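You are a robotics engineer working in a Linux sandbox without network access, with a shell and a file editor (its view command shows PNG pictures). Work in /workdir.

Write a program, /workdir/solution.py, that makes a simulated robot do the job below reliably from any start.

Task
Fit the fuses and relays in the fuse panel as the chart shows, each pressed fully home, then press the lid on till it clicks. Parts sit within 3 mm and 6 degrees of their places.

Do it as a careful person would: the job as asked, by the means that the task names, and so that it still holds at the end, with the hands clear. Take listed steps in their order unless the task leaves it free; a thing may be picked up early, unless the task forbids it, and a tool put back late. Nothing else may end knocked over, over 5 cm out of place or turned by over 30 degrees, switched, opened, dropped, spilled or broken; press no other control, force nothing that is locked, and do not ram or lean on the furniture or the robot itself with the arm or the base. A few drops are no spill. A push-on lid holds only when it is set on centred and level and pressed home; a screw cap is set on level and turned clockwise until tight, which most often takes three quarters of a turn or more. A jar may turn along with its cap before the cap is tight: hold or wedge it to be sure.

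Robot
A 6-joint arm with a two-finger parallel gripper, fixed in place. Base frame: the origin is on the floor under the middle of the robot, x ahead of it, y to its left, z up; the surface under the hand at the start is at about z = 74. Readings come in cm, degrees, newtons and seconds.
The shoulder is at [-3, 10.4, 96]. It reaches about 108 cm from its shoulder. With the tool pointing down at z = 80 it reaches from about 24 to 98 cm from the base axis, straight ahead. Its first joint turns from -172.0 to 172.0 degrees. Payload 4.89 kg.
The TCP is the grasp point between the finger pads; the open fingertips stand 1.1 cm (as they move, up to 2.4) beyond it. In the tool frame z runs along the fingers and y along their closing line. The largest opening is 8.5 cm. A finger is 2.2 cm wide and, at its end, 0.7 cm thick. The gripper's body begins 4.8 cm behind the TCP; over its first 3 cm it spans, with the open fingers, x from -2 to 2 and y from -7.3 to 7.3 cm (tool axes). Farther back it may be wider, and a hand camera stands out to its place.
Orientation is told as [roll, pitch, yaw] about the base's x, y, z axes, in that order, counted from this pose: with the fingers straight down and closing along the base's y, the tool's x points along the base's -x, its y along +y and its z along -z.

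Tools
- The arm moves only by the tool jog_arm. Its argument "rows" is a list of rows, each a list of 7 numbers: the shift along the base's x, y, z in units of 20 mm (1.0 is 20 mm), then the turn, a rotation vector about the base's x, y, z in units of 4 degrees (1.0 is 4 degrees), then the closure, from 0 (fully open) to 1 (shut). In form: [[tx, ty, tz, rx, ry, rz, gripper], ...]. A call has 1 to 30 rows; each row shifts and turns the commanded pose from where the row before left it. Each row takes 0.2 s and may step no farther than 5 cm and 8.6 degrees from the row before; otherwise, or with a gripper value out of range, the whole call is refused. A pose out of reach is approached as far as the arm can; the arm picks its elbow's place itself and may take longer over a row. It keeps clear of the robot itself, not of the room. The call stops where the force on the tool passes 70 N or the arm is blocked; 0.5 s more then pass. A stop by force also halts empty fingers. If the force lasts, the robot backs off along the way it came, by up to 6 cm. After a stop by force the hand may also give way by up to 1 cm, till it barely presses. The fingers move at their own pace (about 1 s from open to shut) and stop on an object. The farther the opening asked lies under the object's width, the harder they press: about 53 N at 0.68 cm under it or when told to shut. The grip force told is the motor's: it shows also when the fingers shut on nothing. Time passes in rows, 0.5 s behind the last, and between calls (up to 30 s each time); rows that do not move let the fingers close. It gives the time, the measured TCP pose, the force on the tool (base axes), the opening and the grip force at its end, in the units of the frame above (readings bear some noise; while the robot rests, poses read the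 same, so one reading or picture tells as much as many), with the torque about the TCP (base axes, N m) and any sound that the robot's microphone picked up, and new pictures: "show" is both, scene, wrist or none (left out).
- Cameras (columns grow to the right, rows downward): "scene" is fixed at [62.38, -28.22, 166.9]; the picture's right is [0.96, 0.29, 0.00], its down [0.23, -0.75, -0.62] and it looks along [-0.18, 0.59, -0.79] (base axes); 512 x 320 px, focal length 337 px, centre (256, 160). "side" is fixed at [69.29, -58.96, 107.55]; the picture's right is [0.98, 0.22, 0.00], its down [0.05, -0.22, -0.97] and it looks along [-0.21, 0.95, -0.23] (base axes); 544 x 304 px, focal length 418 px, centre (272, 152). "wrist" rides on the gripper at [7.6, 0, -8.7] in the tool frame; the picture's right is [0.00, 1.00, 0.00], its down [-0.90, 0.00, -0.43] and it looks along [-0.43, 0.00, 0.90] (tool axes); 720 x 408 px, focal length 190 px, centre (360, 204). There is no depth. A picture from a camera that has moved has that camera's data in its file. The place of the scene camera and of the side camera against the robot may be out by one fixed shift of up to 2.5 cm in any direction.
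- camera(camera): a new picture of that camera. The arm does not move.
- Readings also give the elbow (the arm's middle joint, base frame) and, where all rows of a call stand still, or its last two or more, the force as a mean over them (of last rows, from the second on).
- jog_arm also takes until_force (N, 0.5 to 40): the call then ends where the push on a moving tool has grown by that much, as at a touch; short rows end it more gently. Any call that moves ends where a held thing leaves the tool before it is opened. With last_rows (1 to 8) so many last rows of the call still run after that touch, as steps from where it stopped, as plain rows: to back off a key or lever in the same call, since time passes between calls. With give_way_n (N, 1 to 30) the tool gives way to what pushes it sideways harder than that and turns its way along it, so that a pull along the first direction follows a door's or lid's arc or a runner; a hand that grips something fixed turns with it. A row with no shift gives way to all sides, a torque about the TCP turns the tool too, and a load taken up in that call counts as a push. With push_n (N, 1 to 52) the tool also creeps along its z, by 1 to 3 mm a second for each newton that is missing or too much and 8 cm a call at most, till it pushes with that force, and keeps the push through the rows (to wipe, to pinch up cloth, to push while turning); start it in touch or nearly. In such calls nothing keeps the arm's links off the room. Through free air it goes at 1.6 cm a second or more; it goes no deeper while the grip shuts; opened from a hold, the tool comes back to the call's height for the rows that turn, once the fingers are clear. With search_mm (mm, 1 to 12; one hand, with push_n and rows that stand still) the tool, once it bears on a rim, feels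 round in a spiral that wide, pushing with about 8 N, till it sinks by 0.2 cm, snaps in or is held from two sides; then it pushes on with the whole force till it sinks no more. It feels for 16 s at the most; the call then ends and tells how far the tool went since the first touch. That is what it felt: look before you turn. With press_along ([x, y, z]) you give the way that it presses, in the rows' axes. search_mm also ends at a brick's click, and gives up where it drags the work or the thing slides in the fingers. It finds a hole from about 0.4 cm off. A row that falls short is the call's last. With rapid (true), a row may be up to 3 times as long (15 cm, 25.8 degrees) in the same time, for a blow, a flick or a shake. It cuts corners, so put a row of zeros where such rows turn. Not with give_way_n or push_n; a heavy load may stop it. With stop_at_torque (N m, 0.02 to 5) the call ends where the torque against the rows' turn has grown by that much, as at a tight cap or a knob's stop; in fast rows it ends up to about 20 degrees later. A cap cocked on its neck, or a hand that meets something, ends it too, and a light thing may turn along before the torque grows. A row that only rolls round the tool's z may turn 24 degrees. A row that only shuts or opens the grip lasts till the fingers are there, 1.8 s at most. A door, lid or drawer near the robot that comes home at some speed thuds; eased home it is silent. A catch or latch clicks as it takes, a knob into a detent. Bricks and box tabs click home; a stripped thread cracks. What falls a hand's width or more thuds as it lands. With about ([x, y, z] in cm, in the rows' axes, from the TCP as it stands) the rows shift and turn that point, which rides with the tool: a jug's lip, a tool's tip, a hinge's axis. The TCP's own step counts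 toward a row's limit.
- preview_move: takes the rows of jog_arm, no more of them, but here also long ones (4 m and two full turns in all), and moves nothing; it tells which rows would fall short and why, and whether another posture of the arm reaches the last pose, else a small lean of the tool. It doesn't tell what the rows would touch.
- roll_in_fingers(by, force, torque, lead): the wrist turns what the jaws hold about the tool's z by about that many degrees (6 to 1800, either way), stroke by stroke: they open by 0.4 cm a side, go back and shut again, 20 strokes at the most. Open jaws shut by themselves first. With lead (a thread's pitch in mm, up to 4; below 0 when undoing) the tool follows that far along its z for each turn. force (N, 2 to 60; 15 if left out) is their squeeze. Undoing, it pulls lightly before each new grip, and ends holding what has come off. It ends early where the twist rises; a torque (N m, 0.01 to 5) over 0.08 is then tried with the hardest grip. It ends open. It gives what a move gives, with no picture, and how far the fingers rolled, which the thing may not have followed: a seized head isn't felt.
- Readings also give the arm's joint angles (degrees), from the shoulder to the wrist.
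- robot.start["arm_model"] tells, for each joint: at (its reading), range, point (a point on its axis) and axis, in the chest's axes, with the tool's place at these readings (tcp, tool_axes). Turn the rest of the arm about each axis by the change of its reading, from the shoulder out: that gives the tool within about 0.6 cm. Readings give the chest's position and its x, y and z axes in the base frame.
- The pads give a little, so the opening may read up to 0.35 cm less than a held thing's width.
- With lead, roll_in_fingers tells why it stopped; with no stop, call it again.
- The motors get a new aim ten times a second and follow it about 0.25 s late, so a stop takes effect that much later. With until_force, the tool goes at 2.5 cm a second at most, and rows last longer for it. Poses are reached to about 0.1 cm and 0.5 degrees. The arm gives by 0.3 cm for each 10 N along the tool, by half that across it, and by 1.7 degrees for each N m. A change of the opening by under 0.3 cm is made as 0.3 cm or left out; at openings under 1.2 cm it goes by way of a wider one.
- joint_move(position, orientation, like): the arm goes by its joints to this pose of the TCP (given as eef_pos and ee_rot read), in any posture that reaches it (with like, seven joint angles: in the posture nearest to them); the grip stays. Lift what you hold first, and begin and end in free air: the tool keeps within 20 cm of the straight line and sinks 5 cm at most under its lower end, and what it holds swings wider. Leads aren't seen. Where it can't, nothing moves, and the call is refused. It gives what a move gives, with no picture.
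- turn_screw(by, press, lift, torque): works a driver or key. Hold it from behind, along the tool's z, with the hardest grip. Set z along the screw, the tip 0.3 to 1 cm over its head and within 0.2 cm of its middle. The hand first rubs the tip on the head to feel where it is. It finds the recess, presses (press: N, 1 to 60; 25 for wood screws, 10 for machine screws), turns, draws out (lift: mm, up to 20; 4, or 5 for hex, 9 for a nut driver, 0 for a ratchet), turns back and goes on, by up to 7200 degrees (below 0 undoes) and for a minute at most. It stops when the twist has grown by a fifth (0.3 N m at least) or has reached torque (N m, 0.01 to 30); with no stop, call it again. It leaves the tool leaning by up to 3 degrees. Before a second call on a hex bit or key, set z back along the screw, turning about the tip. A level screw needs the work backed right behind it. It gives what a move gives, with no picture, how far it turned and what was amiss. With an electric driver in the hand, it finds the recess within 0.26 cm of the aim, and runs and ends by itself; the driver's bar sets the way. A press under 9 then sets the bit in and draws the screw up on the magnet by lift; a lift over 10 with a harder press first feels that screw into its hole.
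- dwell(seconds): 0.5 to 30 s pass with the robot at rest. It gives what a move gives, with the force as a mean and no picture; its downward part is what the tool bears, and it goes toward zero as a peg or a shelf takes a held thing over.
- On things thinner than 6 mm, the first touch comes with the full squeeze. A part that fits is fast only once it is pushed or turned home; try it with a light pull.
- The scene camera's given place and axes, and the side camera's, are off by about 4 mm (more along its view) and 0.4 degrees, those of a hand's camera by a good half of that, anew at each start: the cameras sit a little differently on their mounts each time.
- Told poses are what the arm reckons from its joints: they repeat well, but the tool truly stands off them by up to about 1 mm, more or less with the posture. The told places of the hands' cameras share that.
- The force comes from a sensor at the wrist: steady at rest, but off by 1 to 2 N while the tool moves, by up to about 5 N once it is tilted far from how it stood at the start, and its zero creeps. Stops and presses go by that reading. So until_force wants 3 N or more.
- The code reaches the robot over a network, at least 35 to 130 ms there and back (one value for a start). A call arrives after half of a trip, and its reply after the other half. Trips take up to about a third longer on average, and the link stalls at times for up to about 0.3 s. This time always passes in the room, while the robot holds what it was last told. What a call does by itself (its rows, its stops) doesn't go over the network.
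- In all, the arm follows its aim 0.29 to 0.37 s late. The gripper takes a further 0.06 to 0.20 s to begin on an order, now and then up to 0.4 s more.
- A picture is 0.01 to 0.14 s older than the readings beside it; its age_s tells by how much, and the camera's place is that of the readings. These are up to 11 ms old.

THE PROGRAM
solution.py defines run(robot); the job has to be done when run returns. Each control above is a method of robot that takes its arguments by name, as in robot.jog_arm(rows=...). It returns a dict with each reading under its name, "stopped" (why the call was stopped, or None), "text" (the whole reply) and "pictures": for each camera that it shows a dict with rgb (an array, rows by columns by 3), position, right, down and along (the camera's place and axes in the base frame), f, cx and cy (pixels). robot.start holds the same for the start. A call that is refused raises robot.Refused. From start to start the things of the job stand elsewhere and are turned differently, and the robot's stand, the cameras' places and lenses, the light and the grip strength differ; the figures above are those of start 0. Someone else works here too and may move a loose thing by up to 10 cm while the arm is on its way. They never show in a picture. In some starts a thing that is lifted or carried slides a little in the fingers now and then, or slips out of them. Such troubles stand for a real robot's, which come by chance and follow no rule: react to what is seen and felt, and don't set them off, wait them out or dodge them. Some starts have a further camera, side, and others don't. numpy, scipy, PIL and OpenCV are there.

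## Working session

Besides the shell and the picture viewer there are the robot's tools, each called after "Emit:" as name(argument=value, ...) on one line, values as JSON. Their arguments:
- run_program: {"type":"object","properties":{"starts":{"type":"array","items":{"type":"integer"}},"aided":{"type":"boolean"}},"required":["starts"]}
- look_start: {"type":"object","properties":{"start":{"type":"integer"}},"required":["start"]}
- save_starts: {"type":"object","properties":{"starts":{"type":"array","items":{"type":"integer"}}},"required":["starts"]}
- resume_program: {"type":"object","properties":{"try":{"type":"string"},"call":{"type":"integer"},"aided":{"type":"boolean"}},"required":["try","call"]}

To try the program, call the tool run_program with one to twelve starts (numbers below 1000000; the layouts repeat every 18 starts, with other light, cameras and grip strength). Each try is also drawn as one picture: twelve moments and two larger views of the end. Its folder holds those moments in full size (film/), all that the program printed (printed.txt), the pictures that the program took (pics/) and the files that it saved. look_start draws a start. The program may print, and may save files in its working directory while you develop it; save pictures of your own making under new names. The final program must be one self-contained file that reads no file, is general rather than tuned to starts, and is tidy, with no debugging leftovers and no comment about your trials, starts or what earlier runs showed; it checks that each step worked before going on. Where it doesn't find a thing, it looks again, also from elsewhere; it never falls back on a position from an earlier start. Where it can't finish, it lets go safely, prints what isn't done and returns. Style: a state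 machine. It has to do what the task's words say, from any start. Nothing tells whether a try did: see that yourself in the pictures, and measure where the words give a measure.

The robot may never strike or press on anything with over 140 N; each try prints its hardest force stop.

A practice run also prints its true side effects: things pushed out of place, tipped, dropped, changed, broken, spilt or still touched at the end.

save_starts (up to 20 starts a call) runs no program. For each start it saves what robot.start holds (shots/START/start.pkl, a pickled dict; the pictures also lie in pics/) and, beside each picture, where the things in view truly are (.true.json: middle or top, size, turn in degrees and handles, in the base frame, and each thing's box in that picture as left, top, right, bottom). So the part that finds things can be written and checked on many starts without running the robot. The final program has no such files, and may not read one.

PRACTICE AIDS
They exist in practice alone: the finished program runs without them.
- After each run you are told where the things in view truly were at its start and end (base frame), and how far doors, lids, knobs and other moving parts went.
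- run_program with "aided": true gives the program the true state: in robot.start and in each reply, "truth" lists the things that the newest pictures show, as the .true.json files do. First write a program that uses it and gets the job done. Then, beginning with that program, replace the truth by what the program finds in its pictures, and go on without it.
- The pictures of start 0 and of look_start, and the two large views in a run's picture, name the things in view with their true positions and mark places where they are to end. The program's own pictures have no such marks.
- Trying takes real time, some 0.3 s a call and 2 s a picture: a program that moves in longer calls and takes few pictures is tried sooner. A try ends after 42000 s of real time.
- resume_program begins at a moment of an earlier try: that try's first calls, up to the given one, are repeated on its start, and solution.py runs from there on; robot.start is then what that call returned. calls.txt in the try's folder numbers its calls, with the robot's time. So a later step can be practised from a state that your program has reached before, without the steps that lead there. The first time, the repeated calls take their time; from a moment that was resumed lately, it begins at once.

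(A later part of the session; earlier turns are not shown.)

```bash
cd /workdir && cat src/50_arm.py src/55_scene.py src/60_looking.py src/65_planning.py
```

```text
# ---------------------------------------------------------------------------------------------
# The arm
# ---------------------------------------------------------------------------------------------

TRAVEL_HEIGHT = 9.0
LINK_RADIUS = 5.2


class Blocked(Exception):
    """A move found no free way, or was stopped before its end."""


def tool_pose(place, roll, pitch, yaw):
    axes = turn(Z, yaw) @ turn(Y, pitch) @ turn(X, roll)
    return pose(axes[:3, :3] * (-1, 1, -1), place)


def line(A, B, step=4.0):
    """Poses from A (left out) straight to B, one for each row of a move."""
    distance, angle = gap_between(A, B)
    count = int(max(1, np.ceil(distance / step), np.ceil(angle / 7.5)))
    return [blend(A, B, (k + 1) / count) for k in range(count)]


class Kinematics:
    """The arm's geometry in closed form, with the elbow up and the wrist as at the start."""

    def __init__(self, start):
        model = start["arm_model"]
        points, axes = np.array(model["point"]), np.array(model["axis"])
        self.base = points[0] + start["chest position"]
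        self.upper = np.linalg.norm(np.cross(points[3] - points[1], axes[1]))
        self.fore = np.linalg.norm(np.cross(points[4] - points[3], axes[1]))
        self.side = (points[5] - points[0]) @ axes[1]
        self.wrist = abs((points[6] - points[5]) @ axes[5])
        self.hand = (model["tcp"] - points[5]) @ axes[6]
        self.limits = np.array(model["range"])[[1, 3, 4, 6]] + (7, -7)

    def wrist_axes(self, place, along):
        """The wrist's centre and the axes of its first two joints, for a tool that points along."""
        centre = place - self.hand * along
        out = centre - self.base
        heading = np.arctan2(out[1], out[0]) - np.arcsin(min(1, self.side / np.hypot(*out[:2])))
        sideways = np.array([-np.sin(heading), np.cos(heading), 0])
        return centre, sideways, unit(cross(along, sideways))

    def spin(self, T):
        """The angle of the last joint."""
        ahead = self.wrist_axes(T[:3, 3], T[:3, 2])[2]
        return bearing((-ahead @ T[:3, 0], ahead @ T[:3, 1]))

    def links(self, T):
        """Points along the forearm and the wrist, or None if the pose is out of reach."""
        centre, sideways, ahead = self.wrist_axes(T[:3, 3], T[:3, 2])
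        bend = centre - self.wrist * ahead
        end = bend - self.side * sideways
        outward = cross(sideways, Z)
        out, up = (end - self.base) @ outward, end[2] - self.base[2]
        cosine = (out ** 2 + up ** 2 - self.upper ** 2 - self.fore ** 2) / (2 * self.upper * self.fore)
        if abs(cosine) > 0.975 or out < 12:
            return None
        elbow = np.arccos(cosine)
        shoulder = np.arctan2(out, up) - np.arctan2(self.fore * np.sin(elbow), self.upper + self.fore * cosine)
        pitch = np.arctan2(ahead[2], ahead @ outward)
        joints = np.r_[np.degrees([shoulder, elbow, shoulder + elbow + pitch]), self.spin(T)]
        if (joints < self.limits[:, 0]).any() or (joints > self.limits[:, 1]).any():
            return None
        joint = self.base + self.upper * (np.sin(shoulder) * outward + np.cos(shoulder) * Z)
        spans = ((joint, end, 11), (end - 3 * sideways, bend, 5), (bend - 3 * ahead, centre, 5),
                 (centre - 3 * T[:3, 2], centre + 3 * T[:3, 2], 3))
        return np.vstack([np.linspace(a, b, count) for a, b, count in spans])

    def swing(self, A, B):
        """Poses from A (left out) to B round the base, with the last joint inside its range."""
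        def stance(T):
            out = T[:3, 3] - self.base
            return np.r_[np.arctan2(out[1], out[0]), np.hypot(*out[:2]), out[2], T[:3, 2], self.spin(T)]

        def pose_of(values):
            heading, radius, height, *along, spin = values
            place, along = self.base + (radius * np.cos(heading), radius * np.sin(heading), height), unit(along)
            x = -turn(along, spin)[:3, :3] @ self.wrist_axes(place, along)[2]
            return pose(np.transpose([x, cross(along, x), along]), place)

        first, last = stance(A), stance(B)
        count = max(len(line(A, B)), int(abs(last[-1] - first[-1]) / 7.5))
        while True:
            poses = [pose_of(values) for values in np.linspace(first, last, count + 1)]
            distance, angle = np.max([gap_between(*pair) for pair in zip(poses, poses[1:])], axis=0)
            if distance < 4.6 and angle < 8.2:
                return poses[1:]
            count += 1 + count // 8


class Arm:
    """Moves the hand along checked ways and keeps its latest readings.

    pose is where the tool is measured to be, aim is where it was last sent.
    """

    def __init__(self, robot):
        self.robot = robot
        self.kinematics, self.lens = Kinematics(robot.start), Lens(robot.start)
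        self.opening, self.load, self.sounds = FULL_GAP, Boxes(), ""
        self.read(robot.start)
        self.aim = self.pose

    def read(self, reply):
        self.pose = tool_pose(reply["eef_pos"], *reply["ee_rot"])
        self.gap, self.stopped = reply["finger_gap"], reply["stopped"]
        self.force = np.array(reply.get("mean force", reply["contact_force"]))
        self.sounds += "".join(row for row in reply["text"].splitlines() if row.startswith("heard"))

    @property
    def clicked(self):
        return "snap" in self.sounds or "click" in self.sounds

    def follow(self, poses, rest=2, **options):
        """Go through the poses, one to a row, then rest. False if the move was stopped."""
        closure = float(np.clip(1 - self.opening / FULL_GAP, 0, 1))
        poses = [self.aim] + poses + (poses[-1:] or [self.aim]) * rest
        rows = [np.r_[(B - A)[:3, 3] / 2, rotation_between(A, B) / 4, closure].tolist()
                for A, B in zip(poses, poses[1:])]
        for first in range(0, len(rows), 30):
            self.aim = self.pose
            self.read(self.robot.jog_arm(rows=rows[first:first + 30], **options))
            if self.stopped:
                break
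        distance, angle = gap_between(poses[-1], self.pose)
        self.aim = self.pose if self.stopped or distance > 0.4 or angle > 1.5 else blend(poses[-1], self.pose, 0.25)
        return not self.stopped

    def move(self, goal, step=4.0):
        if not self.follow(line(self.aim, goal, step)):
            raise Blocked(self.stopped)

    def rise(self, height, step=1.0):
        self.move(shift(z=height) @ self.aim, step)

    def feel(self, goal, step, force):
        """Go straight toward the goal until the push grows by this force. True at a touch."""
        return not self.follow(line(self.aim, goal, step), rest=0, until_force=force)

    def seek(self, force, width):
        """Press straight down, feeling round in a spiral for the way in."""
        self.follow([], rest=3, push_n=force, search_mm=10 * width, press_along=[0, 0, -1])
        self.aim = self.pose

    def grip(self, opening):
        self.opening = opening
        self.follow([], rest=1)

    def picture(self):
        return View(self.lens, self.robot.camera(camera="wrist")["pictures"]["wrist"], self.gap)

    def room(self, T, body, obstacles):
        """How far the arm and this body on the tool keep from the obstacles (below 0 if too near)."""
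        links = self.kinematics.links(T)
        if links is None:
            return -np.inf
        return min(obstacles.distance(links).min() - LINK_RADIUS, body.at(T).clearance(obstacles))

    def route(self, goal, body, obstacles, floor):
        """A free way to the goal: up, across at a safe height (drawn in if need be) and down."""
        def raised(T, height, inward=0):
            rise = max(0, floor + height - lowest(body.at(T)))
            return shift(*(rise * Z - inward * unit((T[:3, 3] - self.kinematics.base) * (1, 1, 0)))) @ T

        def free(poses, need):
            return all(self.room(T, body, obstacles) > need for T in poses)

        at_start = min(0.3, self.room(self.aim, body, obstacles) - 0.3)
        at_goal = min(0.3, self.room(goal, body, obstacles) - 0.1)
        distance, angle = gap_between(self.aim, goal)
        if distance < 5 and angle < 20 and free(line(self.aim, goal, 1.0), min(at_start, at_goal)):
            return line(self.aim, goal, 2.0)
        over_start, over_goal = raised(self.aim, TRAVEL_HEIGHT - 2), raised(goal, TRAVEL_HEIGHT - 2)
        leaving, arriving = line(self.aim, over_start, 3.0), line(over_goal, goal, 2.0)
        if at_goal > -np.inf and free(arriving, at_goal):
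            for inward, height in itertools.product((0, 4, 12, 24), TRAVEL_HEIGHT + np.array([0, 6, 14, 22])):
                A, B = raised(self.aim, height, inward), raised(goal, height, inward)
                up, across, down = line(over_start, A), self.kinematics.swing(A, B), line(B, over_goal)
                if free(across[1:-1], 0.8) and free(down, at_goal) and (at_start == -np.inf or free(up, at_start)):
                    return leaving + up + across + [B] + down + arriving
        raise Blocked("no free way")

    def travel(self, goal, obstacles, floor, opening=None):
        """Go to the goal clear of the obstacles; floor is the table's height."""
        widest = self.gap if opening is None else max(self.gap, opening)
        way = self.route(goal, hand_boxes(widest) + finger_boxes(opening or self.gap) + self.load, obstacles, floor)
        self.opening = opening or self.opening
        if not self.follow(way):
            raise Blocked(self.stopped)
        if 0.4 < gap_between(self.pose, goal)[0] < 2.5:
            self.move(goal, 1.0)
        distance, angle = gap_between(self.pose, goal)
        if distance > 0.6 or angle > 2:
            raise Blocked("the arm fell short")
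        if opening and abs(self.gap - opening) > 0.3:
            self.grip(opening)

# ---------------------------------------------------------------------------------------------
# What is known of the scene
# ---------------------------------------------------------------------------------------------

TABLE_ABOUT = 74.0


@dataclass(eq=False)
class Part:
    """A loose thing: a fuse, a relay or the lid."""
    shape: Shape
    colour: str
    pose: np.ndarray
    sure: float
    socket: int = None
    moves: int = 0
    setbacks: int = 0

    @property
    def name(self):
        return f"{self.colour} {NAMES[self.shape]}"

    @property
    def middle(self):
        return apply(self.pose, self.shape.middle)


class Scene:
    def __init__(self):
        self.table = TABLE_ABOUT
        self.panel = self.chart = self.lid = None
        self.parts, self.mistaken = [], []
        self.bumps = Boxes()
        self.wanted = [None] * len(SOCKETS)

    def seat(self, socket):
        """The pose of a part that is home in this socket."""
        _, x, y = SOCKETS[socket]
        return self.panel @ shift(x, y, SOCKET_FLOOR)

    def socket_at(self, T):
        return min(range(len(SOCKETS)), key=lambda socket: gap_between(self.seat(socket), T)[0])

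    def open_sockets(self, colour=None):
        filled = [part.socket for part in self.parts]
        return [k for k, wanted in enumerate(self.wanted) if k not in filled and colour in (None, wanted)]

    def lacking(self, colour):
        """How many parts of this colour are still to be found."""
        return self.wanted.count(colour) - sum(part.colour == colour for part in self.parts)

    def is_new(self, place, without=None):
        """Whether no known part lies at this place."""
        return all(np.linalg.norm(place - part.middle) > 1.2 for part in self.parts if part is not without)

    def fixtures(self):
        boxes = PANEL.solid.at(self.panel)
        for rack, relative in RACKS_ON_PANEL.items():
            boxes += rack.solid.at(self.panel @ relative)
        if self.chart is not None:
            boxes += CHART.solid.at(self.chart, 0.8) + CHART_LEG.at(self.chart @ inverse(CHART_FACE), 0.8)
        return boxes

    def loose_things(self, without=None):
        boxes = Boxes()
        for part in self.parts + [self.lid]:
            if part is not None and part is not without:
                boxes += part.shape.solid.at(part.pose, 0.3 if part is self.lid else 0.0)
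        return boxes

    def things(self, without=None):
        """Everything that stands on the table, but for one part."""
        return self.fixtures() + self.loose_things(without)

    def obstacles(self, without=None):
        return self.things(without) + self.bumps + Boxes.of((-200, 200, -200, 200, self.table - 50, self.table))

# ---------------------------------------------------------------------------------------------
# Choosing where to look from
# ---------------------------------------------------------------------------------------------

SIGHT = turn(Y, -14)[:3, :3] @ Z
VIEW_CHANGES = sorted(itertools.product(range(-180, 180, 20), (0, 12, 24, 36, 48), (0, 3, 6, 10, 16)),
                      key=lambda change: abs(change[0]) / 30 + change[1] / 16 + change[2] / 4)


def viewpoints(arm, scene, target, distance, yaw, pitch=0.0):
    """Free poses from which the hand camera sees the target, those most like the wish first."""
    obstacles, body = scene.obstacles(), hand_boxes(arm.gap) + arm.load
    tipping = cross(unit((target - arm.kinematics.base) * (1, 1, 0)), Z)
    for more_yaw, lean, farther in VIEW_CHANGES:
        axes = (turn(tipping, lean) @ tool_pose(None, 0, pitch, yaw + more_yaw))[:3, :3]
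        T = pose(axes, target - axes @ ((distance + farther) * SIGHT + arm.lens.mount[:3, 3]))
        if arm.room(T, body, obstacles) > 1.2:
            yield T


def look_from(arm, scene, poses):
    """A picture from the first of these poses that the arm gets to."""
    for T in itertools.islice(poses, 12):
        try:
            arm.travel(T, scene.obstacles(), scene.table)
            return arm.picture()
        except Blocked:
            continue
    raise Blocked("no place to look from")

# ---------------------------------------------------------------------------------------------
# Planning grasps and places
# ---------------------------------------------------------------------------------------------

FINGER_ROOM = 0.1
APPROACH = 3.5
RELEASE = 0.8


@dataclass
class Grasp:
    """A way to hold a part, told in the part's frame.

    The pads close along one of its axes on a width, with middle halfway between them.
    """
    tool: np.ndarray
    axis: int
    middle: np.ndarray
    width: float
    opening: float
    merit: float = 0.0

    def way_in(self, T):
        """The direction from which the fingers come: downward, but along their pads."""
        closing = (T @ self.tool)[:3, 1]
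        return unit(closing[2] * closing - Z)

    def squared(self, tool):
        """This grasp made from that tool pose, once the pads have squared and centred the part."""
        tool = align(tool[:3, 1], np.eye(3)[self.axis] * np.sign(tool[self.axis, 1]), self.middle) @ tool
        return replace(self, tool=tool @ shift(y=apply(inverse(tool), self.middle)[1]))


def pad_spans(shape, axis):
    """Where the pads close along this axis of a part: (width, points of the gripped face)."""
    low, high = np.array([-shape.size[0] / 2, -shape.size[1] / 2, 0]), shape.size * (0.5, 0.5, 1)
    if axis == 2:
        low[2] = -shape.pin_length
    lines = [np.arange(a + 0.05, b, 0.1) if k != axis else [(a + b) / 2] for k, (a, b) in enumerate(zip(low, high))]
    return high[axis] - low[axis], np.array(list(itertools.product(*lines)))


def grasps(part, arm, scene, axes, suits, skews=(0,)):
    """Ways to take a part between opposite faces, the best first.

    suits(tool) rates a tool pose in the part's frame for what is to follow (None if it will not do).
    """
    obstacles, near = scene.obstacles(part), scene.things(part)
    near = near[[near[k:k + 1].distance(part.middle)[0] < 12 for k in range(len(near))]]
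    found = []
    for axis, skew in itertools.product(axes, skews):
        width, face = pad_spans(part.shape, axis)
        closing = np.eye(3)[axis]
        T = shift(*part.middle) @ turn(Z, skew) @ shift(*-part.middle) @ part.pose
        for angle, side in itertools.product(range(0, 360, 10), (1, -1)):
            along = turn(closing, angle)[:3, :3] @ (-Z if axis != 2 else Y)
            frame = pose(np.transpose([cross(side * closing, along), side * closing, along]), face.mean(0))
            slant = angle_between(T[:3, :3] @ along, -Z)
            if slant > 62 or arm.kinematics.links(T @ frame @ shift(z=-tip_length(width))) is None:
                continue
            spread = width + abs(np.sin(np.radians(skew))) * 2.5
            merit, tool, opening = place_pads(T, frame, apply(inverse(frame), face), spread, near, scene.table, suits)
            if tool is not None:
                merit -= (0.3 * (slant / 45) ** 2 + abs(skew) / 40 + 0.5 * (axis == 2)
                          + min(gap_between(arm.pose, T @ frame)[1], 30) / 150
                          + abs(arm.kinematics.spin(T @ frame)) / 600)
                found.append(Grasp(inverse(part.pose) @ T @ tool, axis, face.mean(0), width, opening, merit))
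    for grasp in sorted(found, key=lambda grasp: -grasp.merit):
        if has_room(arm, part.pose, grasp, obstacles):
            yield grasp


def place_pads(T, frame, face, width, near, table, suits):
    """The best (merit, tool pose, opening) for fingers that point along the frame's z at this face."""
    best, down = (-np.inf, None, None), -(T @ frame)[2, 2]
    reach = np.ptp(face[:, 0]) / 2 + 0.3
    for spare, offset in itertools.product((1.2, 0.75, 0.5), np.arange(-1.8, 1.81, 0.2)):
        if abs(offset) > reach:
            continue
        fingers = finger_boxes(width + spare)
        level = frame @ shift(offset, 0, -tip_length(width))
        deepest = (lowest((fingers + finger_boxes(width)).at(T @ level)) - table - FINGER_ROOM) / down
        under = face[abs(face[:, 0] - offset) < 1.1, 2]
        for depth in np.arange(min(deepest, face[:, 2].min() + 1.8), face[:, 2].min(), -0.12):
            area = 0.01 * np.count_nonzero(under < depth)
            merit = np.log(min(area, 3) + 1e-6) + 0.6 * spare - 0.05 * abs(offset)
            if area < 0.3 or merit < best[0]:
                break
            tool = level @ shift(z=depth)
            bonus = suits(tool)
            if bonus is not None and fingers.at(T @ tool).clearance(near, 0.3) > FINGER_ROOM:
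                if merit + bonus > best[0]:
                    best = merit + bonus, tool, width + spare
                break
    return best


def lid_grasps():
    """Ways to take the lid by its rib, the most upright first."""
    for lean, axis in sorted(itertools.product(range(-32, 33, 8), (1, 0)), key=lambda way: abs(way[0]) - 18 * way[1]):
        width, closing = RIB_SIZE[axis], np.eye(3)[axis]
        tips = shift(z=LID_TOP + 0.25 + 1.1 * abs(np.sin(np.radians(lean)))) @ turn(closing, lean)
        for y in (closing, -closing):
            tool = tips @ pose(np.transpose([cross(y, -Z), y, -Z])) @ shift(z=-tip_length(width))
            yield Grasp(tool, axis, RIB_TOP * Z, width, min(width + 2.5, FULL_GAP))


def has_room(arm, T, grasp, obstacles):
    """Whether the hand can come in to, or go down with, a part at this pose."""
    body, back = hand_boxes(grasp.opening), -grasp.way_in(T)
    return all(arm.room(shift(*way * back) @ T @ grasp.tool, body, obstacles) > 0.5 * FINGER_ROOM
               for way in (0, 0.8, 2, APPROACH, APPROACH + 2))


def free_place(arm, scene, part, grasp, places):
    """The first of these poses at which the hand can put the part down (None if there is none)."""
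    obstacles = scene.obstacles(part)
    letting_go = replace(grasp, opening=grasp.width + RELEASE)
    for T in places:
        hand = T @ grasp.tool
        if (hand[2, 2] < -0.45 and abs(arm.kinematics.spin(hand)) < 160
                and has_room(arm, shift(z=0.1) @ T, letting_go, obstacles)):
            return T


def way_out(scene, part):
    """The sidestep that frees a part from under the panel's terminals before it is lifted."""
    terminals = Boxes.of(*TERMINALS).at(scene.panel)
    for step in np.arange(0, 3.5, 0.4):
        out = step * scene.panel[:3, 1]
        if all(part.shape.solid.at(shift(*out + up * Z) @ part.pose).clearance(terminals) > 0.15 for up in (0.5, 1, 1.5)):
            return out
    return np.zeros(3)


def suits_standing(shape):
    """Rates grasps with which a part can be stood on its pins, the camera above it."""
    fingers = finger_boxes(shape.size[0])[[0, 1, 4, 5]]
    floor = -0.25 if shape is FUSE else 0.4 - shape.pin_length

    def rate(tool):
        slant = angle_between(tool[:3, 2], -Z)
        if slant < 58 and tool[2, 0] > -0.2 and lowest(fingers.at(tool)) > floor:
            return -0.3 * (slant / 45) ** 2
    return rate


def suits_fitting(shape):
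    """Rates grasps from the head's end that leave the part free to go into its socket."""
    def rate(tool):
        if tool[2, 2] < -0.999 and tool[2, 3] - tip_length(abs(tool[:3, 1]) @ shape.size) > 0.7:
            return -0.3 * np.hypot(*tool[:2, 3])
    return rate


def free_spots(arm, scene, part):
    """Places on the table in front of the panel, the roomiest and handiest first."""
    spots = apply(scene.panel, level_points(np.arange(-32, 33, 2.0), np.arange(-25, -11, 2.0), 0))
    room = scene.obstacles(part)[:-1].distance(spots + 0.5 * Z)
    radius = np.linalg.norm((spots - arm.kinematics.base)[:, :2], axis=1)
    away = np.linalg.norm(spots - part.middle, axis=1)
    merit = np.minimum(room, 7) - abs(radius - 62) / 8 - away / 25 - 3 * (away < 6) * (part.moves > 2)
    chosen = []
    for k in np.argsort(-merit):
        if room[k] > 3 and len(chosen) < 8 and all(np.linalg.norm(spots[k] - other) > 5 for other in chosen):
            chosen.append(spots[k])
    return chosen


def standing_places(arm, scene, part):
    """Poses in which a part stands on its pins: a fuse in the rack, a relay on the table."""
    if part.shape is RELAY:
        return [shift(*spot + RELAY.pin_length * Z) @ turn(Z, bearing(spot - arm.kinematics.base) + yaw) @ way
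                for spot in free_spots(arm, scene, part) for yaw in (0, 30, -30) for way in RELAY.alike]
    slots = [scene.panel @ RACKS_ON_PANEL[FUSE_RACK] @ shift(x, y, RACK_TOP + 0.35) for x, y in RACK_SLOTS]
    others = scene.loose_things(part)
    return [T @ way for T in np.roll(slots, -part.setbacks, axis=0) if others.distance(T[:3, 3])[0] > 2.5
            for way in FUSE.alike]


def lying_places(arm, scene, part):
    """Poses in which a part lies with its pins away from the robot and room for a slanted hand at its head."""
    obstacles, body = scene.obstacles(part), hand_boxes(part.shape.size[0] + 1.2)
    for spot, yaw in itertools.product(free_spots(arm, scene, part), (0, 35, -35, 70, -70)):
        heading = bearing(spot - arm.kinematics.base) + yaw
        if arm.room(tool_pose(spot + 1.4 * Z, 0, -45, heading) @ shift(z=-2.3), body, obstacles) > 0.1:
            for way in part.shape.alike:
                yield (shift(*spot + part.shape.size[1] / 2 * Z) @ turn(Z, heading - 90) @ turn(X, 90)
                       @ shift(*-part.shape.middle) @ way)


def socket_places(scene, part):
    """The seats that are open to a part; a fuse fits either way round."""
    ways = FUSE.alike if part.shape is FUSE else [np.eye(4)]
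    return [scene.seat(socket) @ way for socket in scene.open_sockets(part.colour) for way in ways]
```

```bash
cd /workdir && sed -n 1,330p src/70_job.py
```

```text
# ---------------------------------------------------------------------------------------------
# The job, as a state machine: each state does one step, checks it and names the next state
# ---------------------------------------------------------------------------------------------

SURE = 0.55
SQUEEZE = 0.7
ALMOST_HOME = 0.2


class Stuck(Exception):
    """The job cannot go on."""


class Job:
    def __init__(self, robot):
        self.arm, self.scene = Arm(robot), Scene()
        self.counts = Counter()
        self.views = []
        self.part = self.grasp = self.taken_at = None
        self.part_views = []
        self.calibrated = self.lid_on = False
        self.trouble = None

    # Steps that several states share

    def count(self, what, limit):
        """How often this has come up before; too often ends the job."""
        self.counts[what] += 1
        if self.counts[what] > limit:
            raise Stuck(what)
        return self.counts[what] - 1

    @property
    def front(self):
        """The hand's yaw at which the camera is toward the panel's front."""
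        return bearing(self.scene.panel[:3, 1])

    @property
    def held_pose(self):
        return self.arm.pose @ inverse(self.grasp.tool)

    def travel(self, goal, opening=None):
        self.arm.travel(goal, self.scene.obstacles(self.grasp and self.part), self.scene.table, opening)

    def look_at(self, target, distance, yaw, pitch=0.0):
        """A picture of the target, taken with the open hand turned by yaw from the front."""
        return look_from(self.arm, self.scene, viewpoints(self.arm, self.scene, target, distance, self.front + yaw, pitch))

    def free_place(self, grasp, places):
        return free_place(self.arm, self.scene, self.part, grasp, places)

    def hold(self, grasp):
        self.grasp = grasp
        self.arm.load = self.part.shape.solid.at(inverse(grasp.tool)) if grasp else Boxes()

    def gripping(self, grasp):
        return -0.45 < self.arm.gap - grasp.width < 0.35

    def close_on(self, grasp):
        """From above the part: go down, grip it and lift it. False if the fingers did not get it."""
        arm, part = self.arm, self.part
        goal, back = part.pose @ grasp.tool, -grasp.way_in(part.pose)
        part.moves += 1
        arm.move(shift(*1.6 * back) @ goal, 1.0)
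        touched = arm.feel(goal, 0.15, 4)
        if (arm.pose - goal)[:3, 3] @ back < 0.35:
            if touched:
                arm.move(shift(*0.2 * back) @ arm.aim)
            arm.grip(grasp.width - SQUEEZE)
            if self.gripping(grasp):
                self.hold(grasp.squared(inverse(part.pose) @ arm.pose))
                if self.lift(back):
                    return True
                self.hold(None)
            arm.grip(min(max(grasp.opening, arm.gap + RELEASE), FULL_GAP))
        arm.move(shift(*APPROACH * back) @ arm.aim, 1.0)
        part.setbacks += 1
        return False

    def lift(self, back):
        """Draw the gripped part clear of where it lies. False if it catches on something."""
        arm, part = self.arm, self.part
        on_panel = part.middle[2] - self.scene.table > DECK + 1
        out = np.zeros(3) if on_panel else way_out(self.scene, part)
        if out.any() and arm.feel(shift(*out + 0.05 * Z) @ arm.aim, 0.3, 8):
            return False
        self.taken_at = arm.pose
        return not arm.feel(shift(*2 * back) @ arm.aim, 0.4, 40 if on_panel else 8)

    def measure_hold(self, view):
        """Measure where the part sits in the fingers. False if the picture does not show that."""
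        part, grasp = self.part, self.grasp
        if not self.gripping(grasp):
            raise Blocked("the fingers lost their hold")
        guess = view.tool @ inverse(grasp.tool)
        if part.shape is LID:
            fit = fit_edges(LID, guess, [view], (0.3, 0.1, 0.3, 1, 3, 1), axes=view.tool[:3, :3], reaches=(10, 5, 3))
            T, sure = fit.pose, fit.support()
        else:
            T, sure = fit_held(part.shape, part.colour, guess, view)
        self.note("hold", (inverse(view.tool) @ (T - guess) @ np.r_[part.shape.middle, 1])[:3], rotation_between(guess, T) @ view.tool[:3, :3], sure, self.arm.gap)
        if sure > 0.4:
            self.hold(replace(grasp, tool=inverse(T) @ view.tool))
        return sure > 0.4

    def line_up(self, T, fixture, at, height):
        """Hold the part this high over a pose on a fixture; gives that pose as the picture shows it."""
        self.travel(shift(z=height) @ T @ self.grasp.tool)
        view = self.arm.picture()
        if not self.measure_hold(view):
            return None
        screens = self.scene.loose_things(self.part) + self.part.shape.solid.at(self.held_pose)
        fit = fit_edges(fixture, at, [view], (0.15, 0.15, 0.1, 0.1, 0.1, 0.3), screens, reaches=(3,))
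        self.note("line up", (inverse(at) @ (fit.pose @ inverse(at) @ T - T))[:3, 3], fit.support())
        return fit.pose @ inverse(at) @ T if fit.support() > 0.4 else T

    def height_over(self, T):
        return (self.held_pose - T)[2, 3]

    def let_go(self):
        arm = self.arm
        self.part.pose = self.held_pose
        arm.grip(min(self.grasp.width + RELEASE, FULL_GAP))
        self.hold(None)
        arm.rise(APPROACH)

    def press_on(self, top):
        """Press with the shut fingertips on a point; gives how much higher than that it stays."""
        arm, scene = self.arm, self.scene
        obstacles = scene.obstacles(self.part)
        for yaw, lean in itertools.product((0, 180, 90, -90), (0, -10, -20)):
            T = tool_pose(top + 1.1 * np.sin(np.radians(-lean)) * Z, 0, lean, self.front + yaw) @ shift(z=-tip_length(0))
            if arm.room(T, hand_boxes(0), obstacles) > 0.05:
                arm.travel(shift(z=2.5) @ T, scene.obstacles(), scene.table, 0.01)
                arm.sounds = ""
                if arm.feel(shift(z=-0.6) @ T, 0.15, 5):
                    arm.follow([], rest=6, push_n=52, press_along=[0, 0, -1])
                height = (arm.pose - T)[2, 3]
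                self.note("pressed", height, arm.force, arm.sounds)
                arm.rise(APPROACH + 2, 0.7)
                return height
        raise Blocked("no room to press")

    # Getting to know the scene

    def overview(self):
        """Find the panel, the chart and the lid from high above."""
        arm, scene = self.arm, self.scene
        stations = ((46, -14, (-10, 25, 60)), (58, -5, (45, 5, -35)), (36, 0, (-60, 15, 85)))
        radius, pitch, headings = stations[self.count("the panel and its chart were not found", len(stations))]
        foot = arm.kinematics.base * (1, 1, 0) + scene.table * Z
        views = []
        for heading in sorted(headings, key=lambda h: abs(h - bearing(arm.pose[:3, 3] - foot))):
            place = foot + apply(turn(Z, heading), (radius, 0, 34))
            arm.travel(tool_pose(place, 0, pitch, heading), Boxes(), scene.table + 19)
            views.append(arm.picture())
        panel = find_panel(views, foot + apply(turn(Z, np.mean(headings)), (62, 0, 0)))
        chart = find_chart(views, panel.pose)
        if min(panel.support(), chart.support()) < 0.5:
            return self.overview
        scene.panel, scene.chart, self.views = panel.pose, chart.pose, views
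        self.place_lid(views, apply(scene.panel, (-20, 5, 0)), 40)
        return self.calibrate

    def place_lid(self, views, middle, reach):
        """Find the lid on the table in these views. True if it is clearly there."""
        scene = self.scene
        fit = find_lid(views, middle * (1, 1, 0) + scene.table * Z, reach, scene.fixtures())
        self.note("lid", fit.support(), apply(inverse(scene.panel), fit.pose[:3, 3]))
        if fit.support() > 0.5:
            scene.lid = scene.lid or Part(LID, "black", fit.pose, fit.support())
            scene.lid.pose = fit.pose
        return fit.support() > 0.5

    def track_lid(self, view):
        """Keep up with the lid, where this view shows the place at which it was."""
        scene = self.scene
        if scene.lid and view.shows(apply(scene.lid.pose, LID.points), scene.fixtures()).mean() > 0.5:
            fit = fit_edges(LID, scene.lid.pose, [view], (0.3, 0.3, 0.1, 0.05, 0.05, 1), scene.fixtures(), reaches=(3,))
            if fit.support() < 0.4:
                self.note("lid moved?", fit.support())
                self.place_lid([view], scene.lid.middle, 12)

    def calibrate(self):
        """Look at the panel from all round, to place it and the hand camera exactly."""
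        scene = self.scene
        looks = ((8, 90, -25), (4, 130, 0), (8, 0, 10), (0, 0, -25), (8, -90, -25), (-4, -90, 0), (-4, -150, 0))
        views = [self.look_at(apply(scene.panel, (x, 0, 4)), 19, yaw, pitch) for x, yaw, pitch in looks]
        panel = calibrate(self.arm.lens, views, scene.panel, 1.0)
        if fit_edges(PANEL, panel, views, (0.01,) * 6, reaches=()).support() < 0.5:
            self.arm.lens.offset = np.eye(4)
            return self.overview
        scene.panel, scene.table, self.calibrated = panel, panel[2, 3], True
        self.views += views
        return self.read_chart

    def read_chart(self):
        scene = self.scene
        stations = ((0, 14, 30, 0), (0, 18, 34, 0), (-8, 16, 28, 20), (8, 16, 28, -20))
        x, y, distance, yaw = stations[self.count("the chart could not be read", len(stations))]
        view = self.look_at(apply(scene.chart, (x, y, 0)), distance, yaw, -35)
        fit = fit_edges(CHART, scene.chart, [view], (1, 1, 0.2, 0.3, 0.3, 3), reaches=(10, 5, 3))
        if fit.support() > 0.5:
            scene.chart = fit.pose
            scene.wanted = [old or new for old, new in zip(scene.wanted, read_chart(view, scene.chart))]
        return self.survey if all(scene.wanted) else self.read_chart

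    def survey(self):
        """Look over the table for the parts that are still lacking, from new places each time."""
        scene = self.scene
        again = self.count("not all parts were found", 6)
        back, front = (np.linspace(-36, 34, 4), np.linspace(34, -36, 4)) if not again else (np.linspace(-48, 42, 5), np.linspace(42, -48, 5))
        stations = [(x, 11 - 4 * (again % 3)) for x in back] + [(x, -17 - 3 * (again % 2)) for x in front]
        self.arm.opening = FULL_GAP
        views = self.views + [self.look_at(apply(scene.panel, (x, y, 0)), 28, (0, 30, -30)[again % 3], 5) for x, y in stations]
        self.views = []
        self.place_lid(views[-len(stations):], scene.lid.middle if scene.lid else scene.panel[:3, 3], 12 if scene.lid else 50)
        levels = (0, RACK_TOP, SOCKET_TOP, LID_TOP) if again else (0,)
        found = [Part(shape, colour, T, sure) for shape in COLOURS for colour in COLOURS[shape] if scene.lacking(colour)
                 for T, sure in find_parts(shape, colour, views, scene.panel[:3, 3], 70, levels, scene.things(),
                                           scene.lacking(colour) + again)]

        def doubt(part):
            mistakes = sum(other.colour == part.colour and np.linalg.norm(other.middle - part.middle) < 3
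                           for other in scene.mistaken)
            return 0.2 * mistakes + np.linalg.norm(part.middle - scene.panel[:3, 3]) / 200 - part.sure

        for part in sorted(found, key=doubt):
            if scene.lacking(part.colour) and part.sure > 0.3 and scene.is_new(part.middle):
                scene.parts.append(part)
        self.note("survey", len(scene.parts), " ".join(f"{p.colour[:3]}{p.sure:.2f}{apply(inverse(scene.panel), p.middle)[:2].round()}" for p in scene.parts if p.socket is None and (p.sure < 0.6 or again)))
        return self.choose

    # Fitting the fuses and relays

    def choose(self):
        """Pick the next part: those beside the panel first, while the panel is still low."""
        scene = self.scene
        if not scene.open_sockets():
            return self.check_panel
        loose = [part for part in scene.parts if part.socket is None]
        hopeful = [part for part in loose if part.setbacks < 10 and part.moves < 16]
        if len(loose) < len(scene.open_sockets()) and all(part.setbacks > 2 for part in hopeful):
            if not hopeful or self.counts["not all parts were found"] < 3:
                return self.survey
        if not hopeful:
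            raise Stuck("some parts could not be fitted")
        self.part = min(hopeful, key=lambda part: (part.setbacks // 3, part is not self.part,
                                                   PANEL.solid.at(scene.panel).distance(part.middle)[0]))
        return self.inspect

    def refit(self, views):
        """Fit the part anew in these views. True if it is clearly there, in the last of them too."""
        part, screens = self.part, self.scene.things(self.part)
        T, sure = fit_part(part.shape, part.colour, views, part.middle, self.scene.table, screens, part.pose)
        latest = fit_edges(part.shape, T, views[-1:], (0.1, 0.1, 0.1, 1, 1, 1), screens, reaches=())
        now = sureness(part.shape, part.colour, latest, views[-1:], screens)
        self.note("refit", len(views), sure, now, apply(inverse(self.scene.panel) @ T, part.shape.middle), T[:3, 2] @ self.scene.panel[:3, :3])
        if sure < SURE or now < 0.35:
            return False
        part.pose, part.sure, self.part_views = T, sure, views
        return True

    def inspect(self):
        """Look at the part closely."""
        self.arm.opening = FULL_GAP
        views = []
        for yaw in (-40, 40):
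            views.append(self.look_at(self.part.middle, 18, yaw + 25 * (self.part.setbacks % 3), -12))
            self.track_lid(views[-1])
            if self.refit(views):
                return self.take
        return self.search

    def search(self):
        """The part is not where it was: look for it round about."""
        scene, part = self.scene, self.part
        self.arm.opening = FULL_GAP
        part.setbacks += 1
        middle = part.middle * (1, 1, 0) + scene.table * Z
        views = [self.look_at(middle, 25, yaw + 20 * (part.setbacks % 3), -5) for yaw in (60, 0, -80)]
        self.track_lid(views[-1])
        for T, sure in find_parts(part.shape, part.colour, views, middle, 18, (0, RACK_TOP, SOCKET_TOP, LID_TOP),
                                  scene.things(part), 1):
            self.note("search", sure, apply(inverse(scene.panel) @ T, part.shape.middle))
            if sure > 0.45 and scene.is_new(apply(T, part.shape.middle), part) and part.setbacks < 6:
                part.pose, part.sure = T, sure
                return self.choose
        scene.parts.remove(part)
        scene.mistaken.append(part)
        return self.choose

    def plans(self):
        """What may be done with the part, as (next state, grasp), the most useful first."""
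        arm, scene, part = self.arm, self.scene, self.part
        if part.pose[2, 2] > 0.7:
            part.pose, clear = keyed(part.pose, self.part_views) if part.shape is RELAY else (part.pose, 1)
            self.note("key", clear)
            if clear > 0.3:
                for grasp in grasps(part, arm, scene, (1,) if part.shape is FUSE else (0, 1), suits_fitting(part.shape)):
                    if self.free_place(grasp, socket_places(scene, part)) is not None:
                        yield self.insert, grasp
        places = standing_places(arm, scene, part)
        for grasp in grasps(part, arm, scene, (0,) if part.shape is FUSE else (0, 1), suits_standing(part.shape)):
            if self.free_place(grasp, places) is not None:
                yield self.stand, grasp
        places = list(lying_places(arm, scene, part))
        for skews in ((0,), (-28, -15, 15, 28), (-40, 40)):
            for grasp in grasps(part, arm, scene, (0, 1, 2), lambda tool: 0, skews):
                if self.free_place(grasp.squared(grasp.tool), places) is not None:
                    yield self.lay, grasp

    def take(self):
        """Hover over the part, look once more, then grip it."""
        arm, part = self.arm, self.part
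        for looks in range(4):
            purpose, grasp = next(self.plans(), (None, None))
            if grasp is None:
                part.setbacks += 3
                return self.choose
            hover = shift(*-APPROACH * grasp.way_in(part.pose)) @ part.pose @ grasp.tool
            distance, angle = gap_between(arm.pose, hover)
            self.travel(hover, grasp.opening)
            if looks == 3 or (looks and distance < 1.5 and angle < 15):
                break
            if not self.refit(self.part_views[-2:] + [arm.picture()]):
                part.setbacks += 1
                return self.choose
        self.note("grasp", purpose.__name__, grasp.axis, grasp.opening, grasp.merit, angle_between((part.pose @ grasp.tool)[:3, 2], -Z))
```

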